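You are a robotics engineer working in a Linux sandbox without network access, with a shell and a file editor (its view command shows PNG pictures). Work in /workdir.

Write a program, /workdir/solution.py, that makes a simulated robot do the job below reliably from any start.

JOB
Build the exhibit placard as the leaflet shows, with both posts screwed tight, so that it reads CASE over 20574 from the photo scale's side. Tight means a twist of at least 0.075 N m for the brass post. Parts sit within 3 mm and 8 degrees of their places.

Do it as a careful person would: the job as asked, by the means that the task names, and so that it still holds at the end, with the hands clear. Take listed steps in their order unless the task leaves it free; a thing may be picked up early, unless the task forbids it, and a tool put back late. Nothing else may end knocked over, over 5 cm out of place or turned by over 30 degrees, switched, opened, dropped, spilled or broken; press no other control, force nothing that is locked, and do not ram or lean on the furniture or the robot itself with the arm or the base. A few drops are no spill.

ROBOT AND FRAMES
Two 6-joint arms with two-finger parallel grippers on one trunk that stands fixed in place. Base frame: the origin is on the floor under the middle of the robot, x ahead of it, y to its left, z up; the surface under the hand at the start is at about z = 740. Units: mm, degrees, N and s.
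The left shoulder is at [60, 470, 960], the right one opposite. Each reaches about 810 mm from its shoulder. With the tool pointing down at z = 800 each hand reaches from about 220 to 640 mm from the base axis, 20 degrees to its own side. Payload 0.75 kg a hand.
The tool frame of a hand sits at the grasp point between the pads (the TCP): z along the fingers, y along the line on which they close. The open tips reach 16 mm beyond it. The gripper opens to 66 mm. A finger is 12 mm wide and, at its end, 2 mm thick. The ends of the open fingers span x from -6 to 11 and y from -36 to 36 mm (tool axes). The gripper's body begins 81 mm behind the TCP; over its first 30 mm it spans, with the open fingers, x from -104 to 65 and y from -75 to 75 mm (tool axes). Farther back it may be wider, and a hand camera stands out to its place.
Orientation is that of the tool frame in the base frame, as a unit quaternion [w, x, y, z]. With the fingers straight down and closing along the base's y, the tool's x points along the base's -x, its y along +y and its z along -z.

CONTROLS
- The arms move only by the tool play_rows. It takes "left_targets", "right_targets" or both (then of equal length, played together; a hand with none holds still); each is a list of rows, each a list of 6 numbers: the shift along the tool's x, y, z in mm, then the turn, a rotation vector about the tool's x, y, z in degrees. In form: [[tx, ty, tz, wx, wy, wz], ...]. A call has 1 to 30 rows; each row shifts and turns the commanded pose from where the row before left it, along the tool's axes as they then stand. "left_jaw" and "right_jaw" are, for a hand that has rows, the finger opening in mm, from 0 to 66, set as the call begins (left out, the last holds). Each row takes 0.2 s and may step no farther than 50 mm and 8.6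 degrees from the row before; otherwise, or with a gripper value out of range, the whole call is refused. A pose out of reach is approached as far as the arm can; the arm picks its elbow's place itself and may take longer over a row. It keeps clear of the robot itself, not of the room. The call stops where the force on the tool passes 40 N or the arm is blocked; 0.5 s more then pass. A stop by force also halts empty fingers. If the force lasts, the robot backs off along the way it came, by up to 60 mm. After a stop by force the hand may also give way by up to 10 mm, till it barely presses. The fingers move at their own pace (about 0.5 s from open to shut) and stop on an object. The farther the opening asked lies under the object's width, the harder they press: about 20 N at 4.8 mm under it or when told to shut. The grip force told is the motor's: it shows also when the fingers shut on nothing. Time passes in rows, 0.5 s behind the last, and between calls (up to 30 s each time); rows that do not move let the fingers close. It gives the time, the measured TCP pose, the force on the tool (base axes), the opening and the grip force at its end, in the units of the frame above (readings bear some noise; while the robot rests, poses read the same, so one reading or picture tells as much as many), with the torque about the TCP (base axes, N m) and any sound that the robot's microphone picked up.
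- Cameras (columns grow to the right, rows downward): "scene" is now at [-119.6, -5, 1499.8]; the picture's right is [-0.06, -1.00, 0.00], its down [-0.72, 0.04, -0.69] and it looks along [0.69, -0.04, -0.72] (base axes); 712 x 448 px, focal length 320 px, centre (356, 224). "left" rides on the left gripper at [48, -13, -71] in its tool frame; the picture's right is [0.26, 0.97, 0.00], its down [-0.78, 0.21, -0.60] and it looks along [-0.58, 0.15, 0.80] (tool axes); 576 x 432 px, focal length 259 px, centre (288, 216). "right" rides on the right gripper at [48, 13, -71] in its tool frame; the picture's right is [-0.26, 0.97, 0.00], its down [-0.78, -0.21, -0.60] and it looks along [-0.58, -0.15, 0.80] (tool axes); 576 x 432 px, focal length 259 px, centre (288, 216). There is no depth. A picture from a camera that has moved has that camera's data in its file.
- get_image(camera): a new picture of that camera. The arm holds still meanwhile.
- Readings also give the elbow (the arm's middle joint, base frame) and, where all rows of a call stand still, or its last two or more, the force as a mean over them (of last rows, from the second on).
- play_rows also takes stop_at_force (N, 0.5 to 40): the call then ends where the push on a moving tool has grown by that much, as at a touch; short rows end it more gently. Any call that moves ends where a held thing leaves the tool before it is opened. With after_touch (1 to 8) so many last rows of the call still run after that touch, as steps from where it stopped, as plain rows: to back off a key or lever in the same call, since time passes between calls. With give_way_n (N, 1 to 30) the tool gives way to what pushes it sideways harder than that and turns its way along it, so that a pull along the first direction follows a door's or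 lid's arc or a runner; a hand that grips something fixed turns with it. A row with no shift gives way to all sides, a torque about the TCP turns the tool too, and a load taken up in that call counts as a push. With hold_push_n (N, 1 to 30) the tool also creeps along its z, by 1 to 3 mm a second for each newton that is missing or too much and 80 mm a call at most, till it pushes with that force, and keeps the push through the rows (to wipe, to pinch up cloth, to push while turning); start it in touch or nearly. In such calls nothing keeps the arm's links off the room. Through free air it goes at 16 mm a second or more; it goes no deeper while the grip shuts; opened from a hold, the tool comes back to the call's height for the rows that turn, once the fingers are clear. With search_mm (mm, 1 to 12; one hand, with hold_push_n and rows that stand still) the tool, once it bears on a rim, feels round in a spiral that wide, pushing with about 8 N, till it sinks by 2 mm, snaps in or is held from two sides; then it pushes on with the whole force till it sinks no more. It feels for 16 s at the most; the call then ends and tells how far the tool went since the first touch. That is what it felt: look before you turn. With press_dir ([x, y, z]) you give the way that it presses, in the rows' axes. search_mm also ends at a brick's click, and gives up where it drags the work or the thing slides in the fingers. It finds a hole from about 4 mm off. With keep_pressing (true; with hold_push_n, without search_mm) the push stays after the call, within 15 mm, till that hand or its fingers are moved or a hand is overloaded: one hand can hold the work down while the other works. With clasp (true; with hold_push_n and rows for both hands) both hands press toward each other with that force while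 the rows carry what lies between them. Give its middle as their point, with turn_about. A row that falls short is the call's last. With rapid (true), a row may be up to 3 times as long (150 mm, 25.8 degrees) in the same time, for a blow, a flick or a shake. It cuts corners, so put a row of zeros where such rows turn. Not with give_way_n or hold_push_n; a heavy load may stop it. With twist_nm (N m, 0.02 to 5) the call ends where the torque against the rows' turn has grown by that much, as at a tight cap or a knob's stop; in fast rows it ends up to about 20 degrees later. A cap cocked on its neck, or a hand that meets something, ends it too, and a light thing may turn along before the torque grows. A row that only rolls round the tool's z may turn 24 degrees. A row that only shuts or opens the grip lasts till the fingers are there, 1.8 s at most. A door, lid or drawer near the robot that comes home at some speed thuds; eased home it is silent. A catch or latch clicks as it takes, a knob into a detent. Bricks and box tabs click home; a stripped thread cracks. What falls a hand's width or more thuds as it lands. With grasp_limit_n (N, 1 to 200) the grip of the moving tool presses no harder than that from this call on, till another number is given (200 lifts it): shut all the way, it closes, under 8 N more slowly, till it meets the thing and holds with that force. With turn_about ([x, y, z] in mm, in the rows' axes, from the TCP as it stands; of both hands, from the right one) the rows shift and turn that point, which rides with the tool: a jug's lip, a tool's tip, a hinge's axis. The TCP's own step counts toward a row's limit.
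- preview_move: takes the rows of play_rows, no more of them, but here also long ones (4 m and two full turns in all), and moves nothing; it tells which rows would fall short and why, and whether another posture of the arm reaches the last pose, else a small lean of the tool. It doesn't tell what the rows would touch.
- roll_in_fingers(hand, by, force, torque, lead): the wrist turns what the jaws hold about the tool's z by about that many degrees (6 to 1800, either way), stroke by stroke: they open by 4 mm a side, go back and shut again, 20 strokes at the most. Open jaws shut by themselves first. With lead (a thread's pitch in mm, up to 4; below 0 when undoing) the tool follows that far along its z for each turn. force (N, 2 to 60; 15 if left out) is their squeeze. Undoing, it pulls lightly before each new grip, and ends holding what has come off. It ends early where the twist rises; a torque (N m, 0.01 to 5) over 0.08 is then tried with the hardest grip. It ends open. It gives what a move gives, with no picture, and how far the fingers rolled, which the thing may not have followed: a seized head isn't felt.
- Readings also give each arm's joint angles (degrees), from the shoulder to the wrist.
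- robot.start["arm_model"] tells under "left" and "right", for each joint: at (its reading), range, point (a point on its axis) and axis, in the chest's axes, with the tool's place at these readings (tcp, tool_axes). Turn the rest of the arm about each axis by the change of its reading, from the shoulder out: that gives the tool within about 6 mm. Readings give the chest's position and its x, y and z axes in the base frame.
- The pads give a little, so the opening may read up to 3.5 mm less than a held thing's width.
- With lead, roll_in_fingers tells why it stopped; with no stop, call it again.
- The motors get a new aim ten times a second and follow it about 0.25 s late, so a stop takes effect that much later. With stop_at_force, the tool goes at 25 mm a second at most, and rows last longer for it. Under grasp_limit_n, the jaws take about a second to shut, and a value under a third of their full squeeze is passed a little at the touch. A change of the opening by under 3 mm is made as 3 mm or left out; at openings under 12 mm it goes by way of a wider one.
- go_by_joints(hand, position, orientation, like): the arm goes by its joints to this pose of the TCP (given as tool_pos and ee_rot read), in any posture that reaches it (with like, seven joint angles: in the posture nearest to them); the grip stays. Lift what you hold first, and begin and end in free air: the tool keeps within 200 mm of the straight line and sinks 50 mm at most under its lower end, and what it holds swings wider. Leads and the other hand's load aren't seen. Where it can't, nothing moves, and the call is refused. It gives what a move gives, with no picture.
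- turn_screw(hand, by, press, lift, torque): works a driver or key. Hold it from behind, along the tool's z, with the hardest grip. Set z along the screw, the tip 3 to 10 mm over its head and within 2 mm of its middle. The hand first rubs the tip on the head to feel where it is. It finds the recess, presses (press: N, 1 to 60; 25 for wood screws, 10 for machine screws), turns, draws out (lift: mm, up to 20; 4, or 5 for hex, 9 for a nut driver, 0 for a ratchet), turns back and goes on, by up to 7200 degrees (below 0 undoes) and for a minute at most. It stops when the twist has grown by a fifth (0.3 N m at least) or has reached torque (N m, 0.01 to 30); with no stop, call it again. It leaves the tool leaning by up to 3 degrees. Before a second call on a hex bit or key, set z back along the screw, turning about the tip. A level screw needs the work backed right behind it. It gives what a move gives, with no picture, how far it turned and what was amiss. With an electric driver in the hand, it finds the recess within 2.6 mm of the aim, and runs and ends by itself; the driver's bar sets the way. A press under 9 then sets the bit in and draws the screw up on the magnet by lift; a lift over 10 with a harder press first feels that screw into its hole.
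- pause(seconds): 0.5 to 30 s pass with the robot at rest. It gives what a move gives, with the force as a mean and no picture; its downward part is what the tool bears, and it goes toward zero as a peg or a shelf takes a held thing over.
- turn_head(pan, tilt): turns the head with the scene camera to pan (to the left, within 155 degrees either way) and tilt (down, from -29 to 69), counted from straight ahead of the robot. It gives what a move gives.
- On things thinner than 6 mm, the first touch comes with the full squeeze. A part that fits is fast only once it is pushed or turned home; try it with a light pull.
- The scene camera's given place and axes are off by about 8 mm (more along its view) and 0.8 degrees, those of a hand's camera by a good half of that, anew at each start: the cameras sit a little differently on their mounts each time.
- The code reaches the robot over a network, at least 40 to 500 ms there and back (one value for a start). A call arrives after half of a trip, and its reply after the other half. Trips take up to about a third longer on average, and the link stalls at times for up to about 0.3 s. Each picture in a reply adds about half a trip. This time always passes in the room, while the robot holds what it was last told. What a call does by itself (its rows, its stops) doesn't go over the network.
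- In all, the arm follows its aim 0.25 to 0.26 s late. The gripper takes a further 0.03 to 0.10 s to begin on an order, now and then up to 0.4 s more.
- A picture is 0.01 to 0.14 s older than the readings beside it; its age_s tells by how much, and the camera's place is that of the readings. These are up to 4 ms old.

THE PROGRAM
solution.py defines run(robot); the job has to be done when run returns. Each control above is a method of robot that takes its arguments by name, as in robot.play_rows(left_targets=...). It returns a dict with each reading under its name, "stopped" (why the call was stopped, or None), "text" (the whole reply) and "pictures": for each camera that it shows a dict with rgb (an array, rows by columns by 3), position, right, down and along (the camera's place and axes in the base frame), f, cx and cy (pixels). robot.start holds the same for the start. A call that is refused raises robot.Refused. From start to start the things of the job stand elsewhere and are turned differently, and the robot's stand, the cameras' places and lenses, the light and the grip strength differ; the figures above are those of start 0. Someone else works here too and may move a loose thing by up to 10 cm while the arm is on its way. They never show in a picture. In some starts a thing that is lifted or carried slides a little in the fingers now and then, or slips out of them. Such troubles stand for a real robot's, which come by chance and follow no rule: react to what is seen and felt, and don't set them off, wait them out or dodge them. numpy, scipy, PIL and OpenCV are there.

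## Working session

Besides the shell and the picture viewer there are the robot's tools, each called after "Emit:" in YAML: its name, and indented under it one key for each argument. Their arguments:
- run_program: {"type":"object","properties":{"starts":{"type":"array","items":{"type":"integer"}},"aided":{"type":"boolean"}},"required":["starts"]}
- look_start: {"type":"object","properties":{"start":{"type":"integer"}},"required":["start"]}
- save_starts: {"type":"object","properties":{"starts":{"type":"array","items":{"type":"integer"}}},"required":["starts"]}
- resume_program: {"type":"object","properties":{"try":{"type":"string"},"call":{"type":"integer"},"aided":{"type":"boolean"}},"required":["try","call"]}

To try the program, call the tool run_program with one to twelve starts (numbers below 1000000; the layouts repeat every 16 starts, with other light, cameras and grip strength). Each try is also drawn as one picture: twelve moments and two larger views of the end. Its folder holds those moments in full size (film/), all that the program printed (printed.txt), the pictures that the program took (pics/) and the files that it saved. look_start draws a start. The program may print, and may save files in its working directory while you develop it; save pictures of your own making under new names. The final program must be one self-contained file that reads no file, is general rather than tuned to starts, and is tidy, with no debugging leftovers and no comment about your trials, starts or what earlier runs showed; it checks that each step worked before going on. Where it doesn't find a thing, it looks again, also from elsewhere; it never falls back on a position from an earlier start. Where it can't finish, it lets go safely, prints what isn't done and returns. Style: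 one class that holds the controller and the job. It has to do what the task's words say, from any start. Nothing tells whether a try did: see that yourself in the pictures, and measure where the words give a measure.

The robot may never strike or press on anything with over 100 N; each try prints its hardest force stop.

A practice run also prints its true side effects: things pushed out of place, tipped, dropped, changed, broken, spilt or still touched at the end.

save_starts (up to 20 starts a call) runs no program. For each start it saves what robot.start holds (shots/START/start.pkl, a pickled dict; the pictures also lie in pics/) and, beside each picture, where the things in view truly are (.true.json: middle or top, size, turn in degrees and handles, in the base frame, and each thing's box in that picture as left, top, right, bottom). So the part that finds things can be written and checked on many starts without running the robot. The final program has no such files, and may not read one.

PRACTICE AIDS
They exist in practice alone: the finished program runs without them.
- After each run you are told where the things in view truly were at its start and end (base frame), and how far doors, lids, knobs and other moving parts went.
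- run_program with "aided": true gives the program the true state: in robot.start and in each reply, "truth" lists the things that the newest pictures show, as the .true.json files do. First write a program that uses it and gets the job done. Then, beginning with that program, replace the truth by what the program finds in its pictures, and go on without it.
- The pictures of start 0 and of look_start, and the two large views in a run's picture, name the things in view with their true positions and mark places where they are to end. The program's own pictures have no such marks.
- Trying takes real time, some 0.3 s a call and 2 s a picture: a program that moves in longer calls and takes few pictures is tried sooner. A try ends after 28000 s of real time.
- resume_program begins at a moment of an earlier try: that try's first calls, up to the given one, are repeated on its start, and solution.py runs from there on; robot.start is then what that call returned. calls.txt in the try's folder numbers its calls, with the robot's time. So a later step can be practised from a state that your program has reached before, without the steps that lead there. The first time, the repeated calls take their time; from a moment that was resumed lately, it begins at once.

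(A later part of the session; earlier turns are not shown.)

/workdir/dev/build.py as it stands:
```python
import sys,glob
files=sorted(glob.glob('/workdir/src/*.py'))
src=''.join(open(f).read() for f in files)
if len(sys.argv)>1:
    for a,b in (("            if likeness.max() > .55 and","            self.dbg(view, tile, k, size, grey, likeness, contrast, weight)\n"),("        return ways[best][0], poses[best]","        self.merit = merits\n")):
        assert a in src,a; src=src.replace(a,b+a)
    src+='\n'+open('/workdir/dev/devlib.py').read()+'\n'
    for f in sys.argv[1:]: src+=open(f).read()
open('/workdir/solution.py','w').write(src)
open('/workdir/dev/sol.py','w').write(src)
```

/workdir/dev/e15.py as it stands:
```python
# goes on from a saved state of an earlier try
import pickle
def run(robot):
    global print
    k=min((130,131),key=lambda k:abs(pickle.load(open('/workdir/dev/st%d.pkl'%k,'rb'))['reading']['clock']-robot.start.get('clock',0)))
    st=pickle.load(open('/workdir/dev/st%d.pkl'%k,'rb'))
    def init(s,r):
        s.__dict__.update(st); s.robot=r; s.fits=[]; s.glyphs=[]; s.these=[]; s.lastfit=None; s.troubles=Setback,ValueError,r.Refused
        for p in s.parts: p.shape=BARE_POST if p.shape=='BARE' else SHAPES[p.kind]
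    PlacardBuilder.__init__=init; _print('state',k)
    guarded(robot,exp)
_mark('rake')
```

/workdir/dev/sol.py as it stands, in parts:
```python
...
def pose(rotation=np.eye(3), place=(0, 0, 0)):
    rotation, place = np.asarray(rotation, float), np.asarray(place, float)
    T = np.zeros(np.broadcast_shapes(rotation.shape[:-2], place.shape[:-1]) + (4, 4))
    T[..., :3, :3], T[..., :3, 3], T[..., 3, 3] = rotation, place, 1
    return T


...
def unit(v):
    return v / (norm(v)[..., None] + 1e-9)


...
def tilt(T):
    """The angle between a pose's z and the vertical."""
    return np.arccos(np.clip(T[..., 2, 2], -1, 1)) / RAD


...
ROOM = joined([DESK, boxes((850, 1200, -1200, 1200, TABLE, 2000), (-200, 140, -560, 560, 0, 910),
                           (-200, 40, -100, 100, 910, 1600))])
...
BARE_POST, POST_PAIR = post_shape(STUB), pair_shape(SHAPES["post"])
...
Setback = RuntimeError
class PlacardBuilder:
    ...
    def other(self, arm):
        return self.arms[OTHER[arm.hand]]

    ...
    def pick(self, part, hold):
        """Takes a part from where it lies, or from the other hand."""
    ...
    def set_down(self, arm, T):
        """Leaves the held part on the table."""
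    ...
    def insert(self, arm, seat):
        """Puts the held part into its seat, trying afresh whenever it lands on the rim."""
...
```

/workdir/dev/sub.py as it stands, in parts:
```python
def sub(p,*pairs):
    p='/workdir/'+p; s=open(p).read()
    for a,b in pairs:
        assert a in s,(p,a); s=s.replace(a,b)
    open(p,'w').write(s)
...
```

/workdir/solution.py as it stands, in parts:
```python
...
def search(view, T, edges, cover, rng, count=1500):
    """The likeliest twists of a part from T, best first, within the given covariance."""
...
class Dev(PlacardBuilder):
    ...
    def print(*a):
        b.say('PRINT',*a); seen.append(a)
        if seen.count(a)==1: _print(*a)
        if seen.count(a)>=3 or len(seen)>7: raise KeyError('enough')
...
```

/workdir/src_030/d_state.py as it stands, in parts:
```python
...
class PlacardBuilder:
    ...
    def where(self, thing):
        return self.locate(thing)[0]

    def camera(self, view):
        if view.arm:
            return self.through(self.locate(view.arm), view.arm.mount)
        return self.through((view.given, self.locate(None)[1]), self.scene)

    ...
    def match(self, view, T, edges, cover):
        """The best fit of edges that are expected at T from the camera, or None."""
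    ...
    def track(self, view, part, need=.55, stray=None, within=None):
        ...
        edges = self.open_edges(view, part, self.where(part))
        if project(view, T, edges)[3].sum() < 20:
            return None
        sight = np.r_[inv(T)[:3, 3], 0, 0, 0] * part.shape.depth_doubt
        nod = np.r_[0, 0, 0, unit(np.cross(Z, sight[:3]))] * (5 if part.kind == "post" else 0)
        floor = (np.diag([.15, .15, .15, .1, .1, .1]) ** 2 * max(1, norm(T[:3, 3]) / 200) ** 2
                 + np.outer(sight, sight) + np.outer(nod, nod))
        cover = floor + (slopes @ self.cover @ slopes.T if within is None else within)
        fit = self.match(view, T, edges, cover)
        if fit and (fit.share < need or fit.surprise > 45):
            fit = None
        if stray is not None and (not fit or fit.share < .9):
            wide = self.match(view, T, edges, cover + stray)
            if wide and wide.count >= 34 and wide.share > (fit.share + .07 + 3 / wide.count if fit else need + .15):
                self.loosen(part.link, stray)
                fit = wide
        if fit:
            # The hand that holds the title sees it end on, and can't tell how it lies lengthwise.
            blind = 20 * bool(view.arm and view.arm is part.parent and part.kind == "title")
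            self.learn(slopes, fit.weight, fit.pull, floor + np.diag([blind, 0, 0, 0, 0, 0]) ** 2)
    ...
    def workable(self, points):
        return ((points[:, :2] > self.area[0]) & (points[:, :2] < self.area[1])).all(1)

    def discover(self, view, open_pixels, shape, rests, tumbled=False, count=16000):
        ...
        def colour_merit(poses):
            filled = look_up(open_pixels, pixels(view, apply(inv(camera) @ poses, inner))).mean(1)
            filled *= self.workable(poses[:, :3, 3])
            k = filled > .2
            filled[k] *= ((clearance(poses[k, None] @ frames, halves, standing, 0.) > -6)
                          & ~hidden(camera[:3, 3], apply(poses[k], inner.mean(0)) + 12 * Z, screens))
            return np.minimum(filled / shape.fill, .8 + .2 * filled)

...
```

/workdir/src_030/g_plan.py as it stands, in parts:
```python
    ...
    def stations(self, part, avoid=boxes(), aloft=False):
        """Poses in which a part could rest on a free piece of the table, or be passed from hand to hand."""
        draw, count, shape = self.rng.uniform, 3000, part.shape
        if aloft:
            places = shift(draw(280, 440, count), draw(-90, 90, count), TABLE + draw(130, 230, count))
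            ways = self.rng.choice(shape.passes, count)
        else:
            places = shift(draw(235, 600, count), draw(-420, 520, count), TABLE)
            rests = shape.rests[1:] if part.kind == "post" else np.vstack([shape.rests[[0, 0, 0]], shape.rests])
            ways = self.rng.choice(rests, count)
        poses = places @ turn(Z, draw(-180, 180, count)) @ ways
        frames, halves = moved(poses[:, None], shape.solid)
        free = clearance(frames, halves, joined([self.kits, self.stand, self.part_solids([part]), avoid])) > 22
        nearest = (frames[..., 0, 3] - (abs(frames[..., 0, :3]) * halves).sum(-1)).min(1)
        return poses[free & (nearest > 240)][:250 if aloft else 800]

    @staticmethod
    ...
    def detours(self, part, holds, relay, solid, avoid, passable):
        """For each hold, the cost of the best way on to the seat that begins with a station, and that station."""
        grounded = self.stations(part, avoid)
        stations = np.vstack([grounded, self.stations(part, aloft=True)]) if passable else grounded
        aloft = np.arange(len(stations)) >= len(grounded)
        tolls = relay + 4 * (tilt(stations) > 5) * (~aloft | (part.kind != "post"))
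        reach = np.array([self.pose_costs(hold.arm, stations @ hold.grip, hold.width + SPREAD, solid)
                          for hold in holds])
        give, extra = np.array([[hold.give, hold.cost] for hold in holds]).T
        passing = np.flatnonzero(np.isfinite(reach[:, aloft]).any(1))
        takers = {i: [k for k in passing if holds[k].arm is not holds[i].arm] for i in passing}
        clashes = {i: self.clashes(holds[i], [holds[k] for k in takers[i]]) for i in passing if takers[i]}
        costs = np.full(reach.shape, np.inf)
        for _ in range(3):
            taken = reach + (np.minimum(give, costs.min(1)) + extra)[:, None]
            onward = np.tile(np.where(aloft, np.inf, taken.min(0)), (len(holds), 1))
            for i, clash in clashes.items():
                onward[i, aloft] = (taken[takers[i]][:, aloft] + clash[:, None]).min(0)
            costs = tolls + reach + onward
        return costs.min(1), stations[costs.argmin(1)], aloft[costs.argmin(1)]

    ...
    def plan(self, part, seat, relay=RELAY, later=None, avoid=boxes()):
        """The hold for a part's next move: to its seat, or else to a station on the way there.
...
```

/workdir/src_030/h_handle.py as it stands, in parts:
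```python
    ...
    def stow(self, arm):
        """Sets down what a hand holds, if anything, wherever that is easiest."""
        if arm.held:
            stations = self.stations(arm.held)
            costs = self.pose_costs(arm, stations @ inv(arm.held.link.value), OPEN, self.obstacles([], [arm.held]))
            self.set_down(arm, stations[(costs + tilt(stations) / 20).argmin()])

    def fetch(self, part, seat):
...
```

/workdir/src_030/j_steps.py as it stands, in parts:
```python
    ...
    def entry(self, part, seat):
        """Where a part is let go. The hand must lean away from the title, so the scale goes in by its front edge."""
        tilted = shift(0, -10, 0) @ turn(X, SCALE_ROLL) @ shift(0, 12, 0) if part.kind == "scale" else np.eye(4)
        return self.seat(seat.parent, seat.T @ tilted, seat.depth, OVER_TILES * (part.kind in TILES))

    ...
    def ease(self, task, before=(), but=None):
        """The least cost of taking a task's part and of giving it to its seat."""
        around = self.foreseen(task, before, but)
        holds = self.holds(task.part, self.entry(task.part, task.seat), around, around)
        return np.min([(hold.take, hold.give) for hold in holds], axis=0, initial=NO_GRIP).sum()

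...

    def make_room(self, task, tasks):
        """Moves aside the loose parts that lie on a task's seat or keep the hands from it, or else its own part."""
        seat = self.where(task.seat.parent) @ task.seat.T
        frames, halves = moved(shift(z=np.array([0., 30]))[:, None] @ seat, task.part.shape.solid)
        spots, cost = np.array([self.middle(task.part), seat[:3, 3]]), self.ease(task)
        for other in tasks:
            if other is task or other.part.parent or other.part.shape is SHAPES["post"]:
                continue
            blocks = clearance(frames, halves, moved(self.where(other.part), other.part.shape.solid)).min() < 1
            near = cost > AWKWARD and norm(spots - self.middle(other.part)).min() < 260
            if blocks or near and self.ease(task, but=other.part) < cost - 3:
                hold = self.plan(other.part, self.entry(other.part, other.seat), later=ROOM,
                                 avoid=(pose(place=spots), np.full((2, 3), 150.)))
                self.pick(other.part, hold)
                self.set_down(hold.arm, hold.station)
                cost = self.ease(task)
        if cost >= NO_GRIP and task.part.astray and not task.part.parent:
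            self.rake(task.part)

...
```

```bash
cd /workdir && grep -E "post 7|PRINT|>>" runs/033_start130/notes.txt | awk '$1>=28' | cut -c1-135 | head -50; python3 dev/show.py 033_start130 5,9,11,13 2 1
```

```text
30    track r post 7 False  - -
30 PRINT Setback: the post is not where it was.
30 >> recover t=873
30 >> survey t=873
32    track s post 7 True  0.82 n96 s1 [-10.5   6.3   3.7   0.3  -1.7   0. ]
32 ADOPT s post 7 True [369. -56. 749.] -89 91  [0.41 0.73] share 0.82
34    track r post 7 False  0.56 n63 s1 [ 3.8 -2.7  3.2  1.3 -0.9  0. ]
34    track r post 7 True  0.76 n86 s12 [  1.7   3.1 -55.5  -5.5   2.3  -0.7]
34 ADOPT r post 7 True [371. -38. 748.] 25 30 TUMBLED [0.31 0.77 0.87] share 0.76
36    track r post 7 True  0.76 n79 s3 [-1.7 -5.3  2.9 -3.6 -1.1 -2.7]
38    track r post 7 True  0.94 n85 s8 [  3.5  -0.9 -15.5   4.2  -5.9  -2.6]
40    track r post 7 True  0.64 n59 s6 [ 1.  -2.4 -0.7  4.1 -8.  -1. ] 0.66 n61 s13 [ 0.1 -1.3 28.7  5.4 -8.8  0.5]
52    track l post 7 False  -
52 >> put ('post', 7) t=949
52 PLAN post 7 right w 11 pad [  0.   0. 118.] lean -50 off 0 take 1.5 give inf station [362.  21. 925.] -108 0
52 >> pick ('post', 7) t=949
57    track r post 7 False  - -
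57 PRINT Setback: the post is not where it was.
57 >> recover t=978
59 >> survey t=983
62    track s post 7 True  0.92 n108 s1 [-9.1  4.2  3.6 -1.7 -1.5 -0. ]
62 ADOPT s post 7 True [367. -56. 749.] -92 91  [0.42 0.72] share 0.92
64    track l post 7 False  0.82 n94 s5 [11.1 -5.  -8.4  4.8  5.2  0.1]
64    track l post 7 True  0.82 n91 s4 [ -5.2  -4.5 -32.3   0.   -2.4  -0.5]
64 ADOPT l post 7 True [370. -45. 748.] -135 46 TUMBLED [0.21 0.76 0.85] share 0.82
66    track l post 7 True  0.88 n86 s8 [ -6.5  -5.8 -11.9  -9.4   9.3  -3.5]
68    track l post 7 True  0.82 n84 s16 [ -4.   -6.1 -14.9  -9.8   8.2  -0.2] 0.86 n86 s10 [ -4.1  -6.8 -15.8 -10.4   7.7  -3.9]
70    track l post 7 True  0.88 n77 s10 [  1.5  -3.5  -9.4 -10.4   4.3  -1.4] 0.80 n70 s4 [  3.8  -2.  -13.4  -6.9  -0.1  -2.8]
75    track l post 7 False  -
78    track l post 7 False  -
81    track l post 7 False  -
81 >> put ('post', 7) t=1060
81 PLAN post 7 right w 11 pad [  0.   0. 118.] lean -50 off 0 take 2.0 give inf station [329. -13. 961.] -112 0
81 >> pick ('post', 7) t=1060
85    track r post 7 False  0.18 n13 s1 [ 2.2  0.4  2.7 -0.3  0.3 -0.6] 0.19 n13 s1 [ 6.   0.7  2.6 -0.2 -1.2 -2.7]
85 PRINT Setback: the post is not where it was.
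    s.say('>>',name,*[(x.kind,x.number) for x in p],'t=%.0f'%s.reading['clock']); r=getattr(PlacardBuilder,name)(s,*a,**k)
    s.say('>>',name,*[(x.kind,x.number) for x in p],'t=%.0f'%s.reading['clock']); r=getattr(PlacardBuilder,name)(s,*a,**k)
[5, 9, 11, 13]
```

View /workdir/v/a.png

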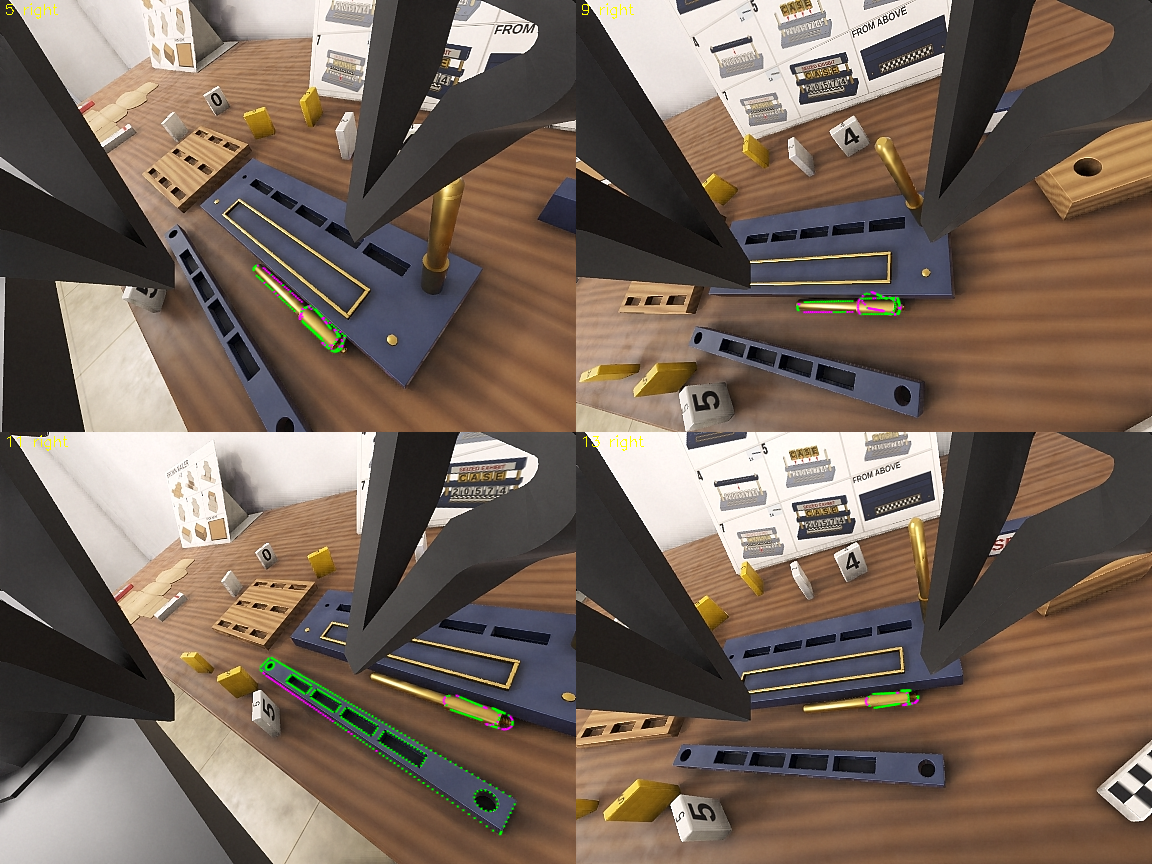

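```bash
cd /workdir && python3 - <<'E'
import sys; sys.path.insert(0,'dev')
from sub import sub
sub('src/d_state.py',("""            filled *= self.workable(poses[:, :3, 3])
""","""            filled *= self.workable(poses[:, :3, 3])
            if tumbled and shape is BARE_POST:
                # Seen end on, a post would fit any spot of brass.
                filled *= abs((unit(camera[:3, 3] - poses[:, :3, 3]) * poses[:, :3, 2]).sum(1)) < .75
"""),("""        fit = self.match(view, T, edges, cover)
        if fit and (fit.share < need""","""        fit = self.match(view, T, edges, cover)
        if part.kind == "post" and part.parent is None and tilt(self.where(part)) > 70:
            need -= .12     # The shaded underside of a lying post hardly shows.
        if fit and (fit.share < need"""))
E
python3 dev/build.py dev/e12.py dev/e15.py
```

```text
(no output)
```

Emit:
resume_program:
  try: "029_start130"
  call: 264
  aided: true

```text
start 130: the program ran to its end; ended at 1222 s after 134 calls; force stops 0; side effects: none; picture: runs/034_start130/film.png
truly, at the start (base frame, mm): placard base middle [445.0, 65.0, 754.0], turned -91.0 degrees; number tile middle [594.0, 108.0, 765.0], turned -163.0 degrees; number tile middle [601.0, 478.0, 765.0], turned -16.0 degrees; number tile middle [276.0, 171.0, 765.0], turned 44.0 degrees; number tile middle [495.0, 511.0, 765.0], turned -161.0 degrees; number tile middle [606.0, 24.0, 765.0], turned -68.0 degrees; letter tile middle [638.0, 213.0, 765.0], turned -166.0 degrees; letter tile middle [289.0, 380.0, 765.0], turned 108.0 degrees; letter tile middle [293.0, 253.0, 765.0], turned 137.0 degrees; letter tile middle [573.0, 283.0, 765.0], turned 133.0 degrees; letter rail middle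 [350.0, 91.0, 749.0], turned -88.0 degrees; title bar middle [574.0, -262.0, 758.0], turned -96.0 degrees; photo scale middle [329.0, -257.0, 748.0], turned -59.0 degrees; brass post middle [484.0, -211.0, 812.0], turned -76.0 degrees; brass post middle [498.0, -269.0, 812.0], turned -76.0 degrees; post block middle [493.0, -241.0, 758.0], turned -76.0 degrees
truly, at the end (base frame, mm): placard base middle [445.0, 65.0, 754.0], turned -91.0 degrees; number tile middle [594.0, 108.0, 765.0], turned -163.0 degrees; number tile middle [601.0, 478.0, 765.0], turned -16.0 degrees; number tile middle [276.0, 171.0, 765.0], turned 44.0 degrees; number tile middle [495.0, 511.0, 765.0], turned -161.0 degrees; number tile middle [606.0, 24.0, 765.0], turned -68.0 degrees; letter tile middle [289.0, 380.0, 765.0], turned 108.0 degrees; letter tile middle [293.0, 253.0, 765.0], turned 137.0 degrees; letter tile middle [573.0, 283.0, 765.0], turned 133.0 degrees; letter rail middle [323.0, 92.0, 749.0], turned -97.0 degrees; title bar middle [574.0, -262.0, 758.0], turned -96.0 degrees; photo scale middle [329.0, -257.0, 748.0], turned -59.0 degrees; brass post middle [341.0, 24.0, 748.0], turned -6.0 degrees; brass post middle [461.0, -73.0, 822.0], turned -104.0 degrees; tile block middle [450.0, 365.0, 748.0], turned -90.0 degrees; powder jar middle [365.0, -505.0, 763.0], turned -90.0 degrees
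state 130
Setback: the post had to be drawn free.
Setback: zero-size array to reduction operation minimum which has no identity.
n(seen)>7: raise KeyError('enough')
                                        ^^^^^^^^^^^^^^^^^^^^^^^^
KeyError: 'enough'
```

Emit:
resume_program:
  try: "029_start131"
  call: 564
  aided: true

```text
start 131: the program ran to its end; ended at 2356 s after 410 calls; force stops 0; side effects: none; picture: runs/035_start131/film.png
truly, at the start (base frame, mm): placard base middle [439.0, -28.0, 754.0], turned -89.0 degrees; number tile middle [305.0, 178.0, 765.0], turned -119.0 degrees; number tile middle [397.0, 407.0, 765.0], turned -119.0 degrees; number tile middle [636.0, -131.0, 765.0], turned -71.0 degrees; number tile middle [671.0, 202.0, 765.0], turned 141.0 degrees; number tile middle [633.0, 85.0, 765.0], turned 160.0 degrees; letter tile middle [534.0, -103.0, 765.0], turned 107.0 degrees; letter tile middle [318.0, 333.0, 765.0], turned -24.0 degrees; letter tile middle [589.0, 288.0, 765.0], turned 141.0 degrees; letter tile middle [579.0, 211.0, 765.0], turned 158.0 degrees; letter rail middle [310.0, -50.0, 749.0], turned -104.0 degrees; title bar middle [581.0, -40.0, 758.0], turned 89.0 degrees; photo scale middle [462.0, -386.0, 748.0], turned 109.0 degrees; brass post middle [602.0, -285.0, 812.0], turned -64.0 degrees; brass post middle [628.0, -339.0, 812.0], turned -64.0 degrees; tile block middle [450.0, 265.0, 748.0], turned -90.0 degrees
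truly, at the end (base frame, mm): placard base middle [439.0, -27.0, 754.0], turned -90.0 degrees; number tile middle [459.0, 69.0, 777.0], turned -90.0 degrees; number tile middle [459.0, 21.0, 777.0], turned -90.0 degrees; number tile middle [459.0, -27.0, 777.0], turned -90.0 degrees; number tile middle [459.0, -75.0, 777.0], turned -89.0 degrees; number tile middle [460.0, -122.0, 777.0], turned -89.0 degrees; letter tile middle [459.0, 44.0, 837.0], turned -89.0 degrees; letter tile middle [460.0, -4.0, 837.0], turned -90.0 degrees; letter tile middle [460.0, -51.0, 837.0], turned -90.0 degrees; letter tile middle [460.0, -99.0, 837.0], turned -89.0 degrees; letter rail middle [460.0, -28.0, 815.0], turned -90.0 degrees; title bar middle [460.0, -27.0, 884.0], turned 90.0 degrees; photo scale middle [410.0, -28.0, 772.0], turned 90.0 degrees; brass post middle [458.0, 111.0, 822.0], turned 23.0 degrees; brass post middle [460.0, -165.0, 822.0], turned -57.0 degrees; powder jar middle [365.0, -605.0, 763.0], turned -90.0 degrees
state 131
The placard is built.
```

```bash
cd /workdir && grep -E "post 7|PRINT|>>|PLAN" runs/034_start130/notes.txt | cut -c1-135 | head -36; grep -B14 -m1 "^ValueError" runs/034_start130/notes.txt | cut -c1-150
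```

```text
0 >> survey t=761
3    track s post 7 True  0.83 n97 s2 [-10.1   7.3   0.4  -1.3  -1.4  -0. ]
5    track r post 7 True  0.56 n65 s2 [-0.4 -1.5  0.8 -0.3 -0.7 -0.2] 0.60 n70 s0 [-0.6 -2.2  0.9 -1.7 -0.4 -0.1]
7    track r post 7 False  0.44 n51 s1 [ 3.2  0.3  1.8 -0.2 -0.8  0. ] 0.46 n54 s1 [ 5.2 -0.5  2.6 -1.7 -0.3 -0. ]
7    track r post 7 False  0.53 n62 s1 [ 5.8  0.5  2.3  0.1 -1.7  0. ]
7 ADOPT r post 7 False [369. -53. 749.] -91 91  [0.69 0.83 0.83] share 0.53
9    track r post 7 True  0.63 n73 s0 [-0.6  0.4 -1.5 -0.1 -0.7  0. ]
9 ADOPT r post 7 True [370. -51. 749.] -91 91  [0.18 0.75 0.78] share 0.63
11    track r post 7 True  0.73 n83 s0 [-0.6  0.1  0.8  1.2 -0.6  0. ]
13    track r post 7 True  0.67 n74 s0 [ 1.4 -0.2 -0.   0.1 -0.6 -0. ] 0.66 n73 s0 [ 2.5 -0.5  0.2 -0.1 -0.9  0. ]
15    track r post 7 False  0.46 n51 s5 [ 3.   1.5 -0.4 -0.4 -0.9  0.3] 0.53 n58 s1 [3.2 2.  1.9 1.3 0.5 0. ]
15    track r post 7 True  0.59 n67 s1 [ 4.5 -2.   0.8 -0.3 -2.2  0. ]
15 ADOPT r post 7 True [369. -53. 749.] -92 91  [0.39 0.8  0.82] share 0.59
17    track r post 7 True  0.65 n72 s0 [-0.7  0.3  0.   0.4 -0.3 -0. ]
19    track r post 7 True  0.68 n67 s3 [ 6.4  2.9  3.3 -3.8  6.7 -0. ]
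21    track r post 7 True  0.57 n66 s0 [-0.1  0.9 -2.4  1.6 -1.8  0.1]
23    track r post 7 False  0.61 n17 s0 [-0.5 -0.5  0.2  0.4 -0.8  0. ]
26    track r post 7 True  0.84 n97 s7 [-3.4  2.6  2.2  4.5  4.3 -0.1]
29    track r post 7 True  0.77 n34 s1 [-0.7 -0.6  0.4 -0.2 -0.6  0. ]
29 >> rake ('post', 7) t=859
31    track r post 7 False  0.55 n50 s1 [ 1.9 -0.3 -0.1 -0.6 -1.8 -0. ]
36 PRINT Setback: the post had to be drawn free.
36 >> recover t=882
36 >> survey t=882
38    track s post 7 True  0.95 n111 s1 [-6.   3.   1.6  0.5 -1.8  0. ]
38 ADOPT s post 7 True [362. -53. 749.] -92 91  [0.43 0.73] share 0.95
40    track r post 7 False  0.65 n77 s2 [ 7.3 -5.   2.4 -1.7 -2.  -0. ]
40    track r post 7 True  0.64 n76 s1 [ 6.5 -3.7  1.4 -1.2 -2.1 -0. ]
40 ADOPT r post 7 True [364. -51. 749.] -93 91  [0.21 0.77 0.8 ] share 0.64
42    track r post 7 True  0.78 n91 s1 [ 4.7 -0.7 -0.3 -1.  -3.1  0. ]
44    track r post 7 True  0.71 n83 s0 [-0.6 -0.2  0.1 -0.5 -1.  -0.1] 0.71 n83 s0 [-2.   0.   0.1 -0.5 -0.  -0. ]
46    track r post 7 True  0.77 n88 s0 [ 2.4 -0.4 -0.6 -0.3 -0.9  0. ] 0.82 n94 s0 [ 2.4  0.1 -0.5  0.3 -1.6  0. ]
48    track r post 7 True  0.83 n96 s4 [-0.1  1.1 -0.  -1.8 -1.1  0. ]
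51    track r post 7 True  0.78 n25 s1 [ 0.3  0.2 -0.1  0.6 -0.6 -0. ]
55    track l post 7 True  0.91 n96 s1 [ 1.7 -1.9 -2.9  1.9  1.8 -0.1]
58    track l post 7 False  0.41 n33 s7 [ 2.9  2.6 -3.8 -3.2  6.4 -0. ]
    hold = self.plan(other.part, self.entry(other.part, other.seat), later=ROOM,
                     avoid=(pose(place=spots), np.full((2, 3), 150.)))
  File "solution.py", line 2243, in plan
    h=super().plan(part,seat,*a,**k); s.say('PLAN',part.kind,part.number,h.arm.hand,'w',h.width,'pad',apply(h.grip,PAD).round(),'lean %.0f off %.0f'%(
  File "solution.py", line 1584, in plan
    costs, stations, aloft = self.detours(part, holds, relay, joined([now, later or boxes()]), avoid,
                             ~~~~~~~~~~~~^^^^^^^^^^^^^^^^^^^^^^^^^^^^^^^^^^^^^^^^^^^^^^^^^^^^^^^^^^^^
                                          len(part.shape.passes) and not later)
                                          ^^^^^^^^^^^^^^^^^^^^^^^^^^^^^^^^^^^^^
  File "solution.py", line 1507, in detours
    taken = reach + (np.minimum(give, costs.min(1)) + extra)[:, None]
                                      ~~~~~~~~~^^^
    return umr_minimum(a, axis, None, out, keepdims, initial, where)
ValueError: zero-size array to reduction operation minimum which has no identity
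```

```bash
cd /workdir && python3 - <<'E'
import sys; sys.path.insert(0,'dev')
from sub import sub
sub('src/g_plan.py',("""        return poses[free & (nearest > 240)][:250 if aloft else 800]
""","""        free &= nearest > 240
        if not free.any():
            raise Setback("there is no room to set the %s down" % part.kind)
        return poses[free][:250 if aloft else 800]
"""))
sub('src/j_steps.py',("""                hold = self.plan(other.part, self.entry(other.part, other.seat), later=ROOM,
                                 avoid=(pose(place=spots), np.full((2, 3), 150.)))
                self.pick(other.part, hold)
                self.set_down(hold.arm, hold.station)
                cost = self.ease(task)
""","""                if self.move_aside(other, spots):
                    cost = self.ease(task)
                elif blocks:
                    raise Setback("the %s is in the way" % other.part.kind)
"""),("""    def make_room(self, task, tasks):""",'''    def move_aside(self, task, spots):
        """Sets a task's part down as far from some spots as there is room for. False if that can't be done."""
        for berth in (150., 100., 60.):
            try:
                hold = self.plan(task.part, self.entry(task.part, task.seat), later=ROOM,
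                                 avoid=(pose(place=spots), np.full(spots.shape, berth)))
            except Setback:
                continue
            self.pick(task.part, hold)
            self.set_down(hold.arm, hold.station)
            return True
        return False

    def make_room(self, task, tasks):'''))
E
python3 dev/build.py dev/e12.py dev/e15.py; sed -n '/def plan(/,$p' src/g_plan.py | sed -n 7,22p
```

```text
        now = self.obstacles([], [part])
        holds = self.holds(part, seat, self.obstacles([arm for arm in self.arms.values() if arm.held is part], [part]),
                           later or now)
        take, give = np.array([[hold.take, hold.give] for hold in holds]).T
        totals = take + (np.inf if later else give)
        best, least = holds[totals.argmin()], totals.min()
        if least > relay + take.min() + give.min() + 1:
            costs, stations, aloft = self.detours(part, holds, relay, joined([now, later or boxes()]), avoid,
                                                  len(part.shape.passes) and not later)
            first = (take + costs).argmin()
            if take[first] + costs[first] < least:
                best, least = holds[first], take[first] + costs[first]
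                best.station, best.aloft = stations[first], aloft[first]
        if not np.isfinite(least):
            raise Setback("no grip on the %s can be reached" % part.kind)
        return best
```

```bash
cd /workdir && python3 - <<'E'
import sys; sys.path.insert(0,'dev')
from sub import sub
sub('src/g_plan.py',("""        free &= nearest > 240
        if not free.any():
            raise Setback("there is no room to set the %s down" % part.kind)
        return poses[free][:250 if aloft else 800]
""","""        return poses[free & (nearest > 240)][:250 if aloft else 800]
"""),("""        aloft = np.arange(len(stations)) >= len(grounded)
""","""        if not len(stations):
            return np.full(len(holds), np.inf), None, None
        aloft = np.arange(len(stations)) >= len(grounded)
"""))
sub('src/h_handle.py',("""            stations = self.stations(arm.held)
""","""            stations = self.stations(arm.held)
            if not len(stations):
                raise Setback("there is no room to set the %s down" % arm.held.kind)
"""))
E
python3 dev/build.py dev/e12.py dev/e15.py; cp -r src src_036
```

```text
(no output)
```

Emit:
resume_program:
  try: "029_start130"
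  call: 264
  aided: true

```text
start 130: the program ran to its end; ended at 2331 s after 705 calls; force stops 0; side effects: none; picture: runs/036_start130/film.png
truly, at the start (base frame, mm): placard base middle [445.0, 65.0, 754.0], turned -91.0 degrees; number tile middle [594.0, 108.0, 765.0], turned -163.0 degrees; number tile middle [601.0, 478.0, 765.0], turned -16.0 degrees; number tile middle [276.0, 171.0, 765.0], turned 44.0 degrees; number tile middle [495.0, 511.0, 765.0], turned -161.0 degrees; number tile middle [606.0, 24.0, 765.0], turned -68.0 degrees; letter tile middle [638.0, 213.0, 765.0], turned -166.0 degrees; letter tile middle [289.0, 380.0, 765.0], turned 108.0 degrees; letter tile middle [293.0, 253.0, 765.0], turned 137.0 degrees; letter tile middle [573.0, 283.0, 765.0], turned 133.0 degrees; letter rail middle [350.0, 91.0, 749.0], turned -88.0 degrees; title bar middle [574.0, -262.0, 758.0], turned -96.0 degrees; photo scale middle [329.0, -257.0, 748.0], turned -59.0 degrees; brass post middle [484.0, -211.0, 812.0], turned -76.0 degrees; brass post middle [498.0, -269.0, 812.0], turned -76.0 degrees; post block middle [493.0, -241.0, 758.0], turned -76.0 degrees
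truly, at the end (base frame, mm): placard base middle [445.0, 65.0, 754.0], turned -91.0 degrees; number tile middle [467.0, 161.0, 777.0], turned -91.0 degrees; number tile middle [466.0, 112.0, 777.0], turned -91.0 degrees; number tile middle [464.0, 65.0, 777.0], turned -91.0 degrees; number tile middle [464.0, 17.0, 777.0], turned -91.0 degrees; number tile middle [463.0, -32.0, 777.0], turned -91.0 degrees; letter tile middle [467.0, 137.0, 837.0], turned -91.0 degrees; letter tile middle [466.0, 88.0, 837.0], turned -91.0 degrees; letter tile middle [465.0, 41.0, 837.0], turned -91.0 degrees; letter tile middle [464.0, -7.0, 837.0], turned -91.0 degrees; letter rail middle [465.0, 65.0, 815.0], turned -91.0 degrees; title bar middle [464.0, 64.0, 884.0], turned 89.0 degrees; photo scale middle [415.0, 65.0, 772.0], turned -91.0 degrees; brass post middle [468.0, 203.0, 822.0], turned -4.0 degrees; brass post middle [461.0, -73.0, 822.0], turned -104.0 degrees; powder jar middle [365.0, -505.0, 763.0], turned -90.0 degrees
state 130
Setback: the post had to be drawn free.
The placard is built.
```

```bash
cd /workdir && python3 dev/build.py && cp solution.py dev/plain_037.py && python3 - <<'E'
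import ast,re
src=open('/workdir/solution.py').read(); t=ast.parse(src)
names=[n.name for n in ast.walk(t) if isinstance(n,(ast.FunctionDef,ast.ClassDef))]+[x.id for n in t.body if isinstance(n,ast.Assign) for g in n.targets for x in ast.walk(g) if isinstance(x,ast.Name)]
print('unused',[n for n in names if len(re.findall(r'\b%s\b'%n,src))<2])
print('classes',[n.name for n in ast.walk(t) if isinstance(n,ast.ClassDef)])
print([l.strip() for l in src.splitlines() if re.search(r'\bopen\(|truth|pickle|dbg|imwrite|trial|\bstart \d',l)])
print(len(src.splitlines()),max(map(len,src.splitlines())))
E
md5sum solution.py
```

```text
unused ['run', '__init__']
classes ['PlacardBuilder']
[]
2204 120
ca910f4b0a8e4ace49220a6f624bd141  solution.py
```

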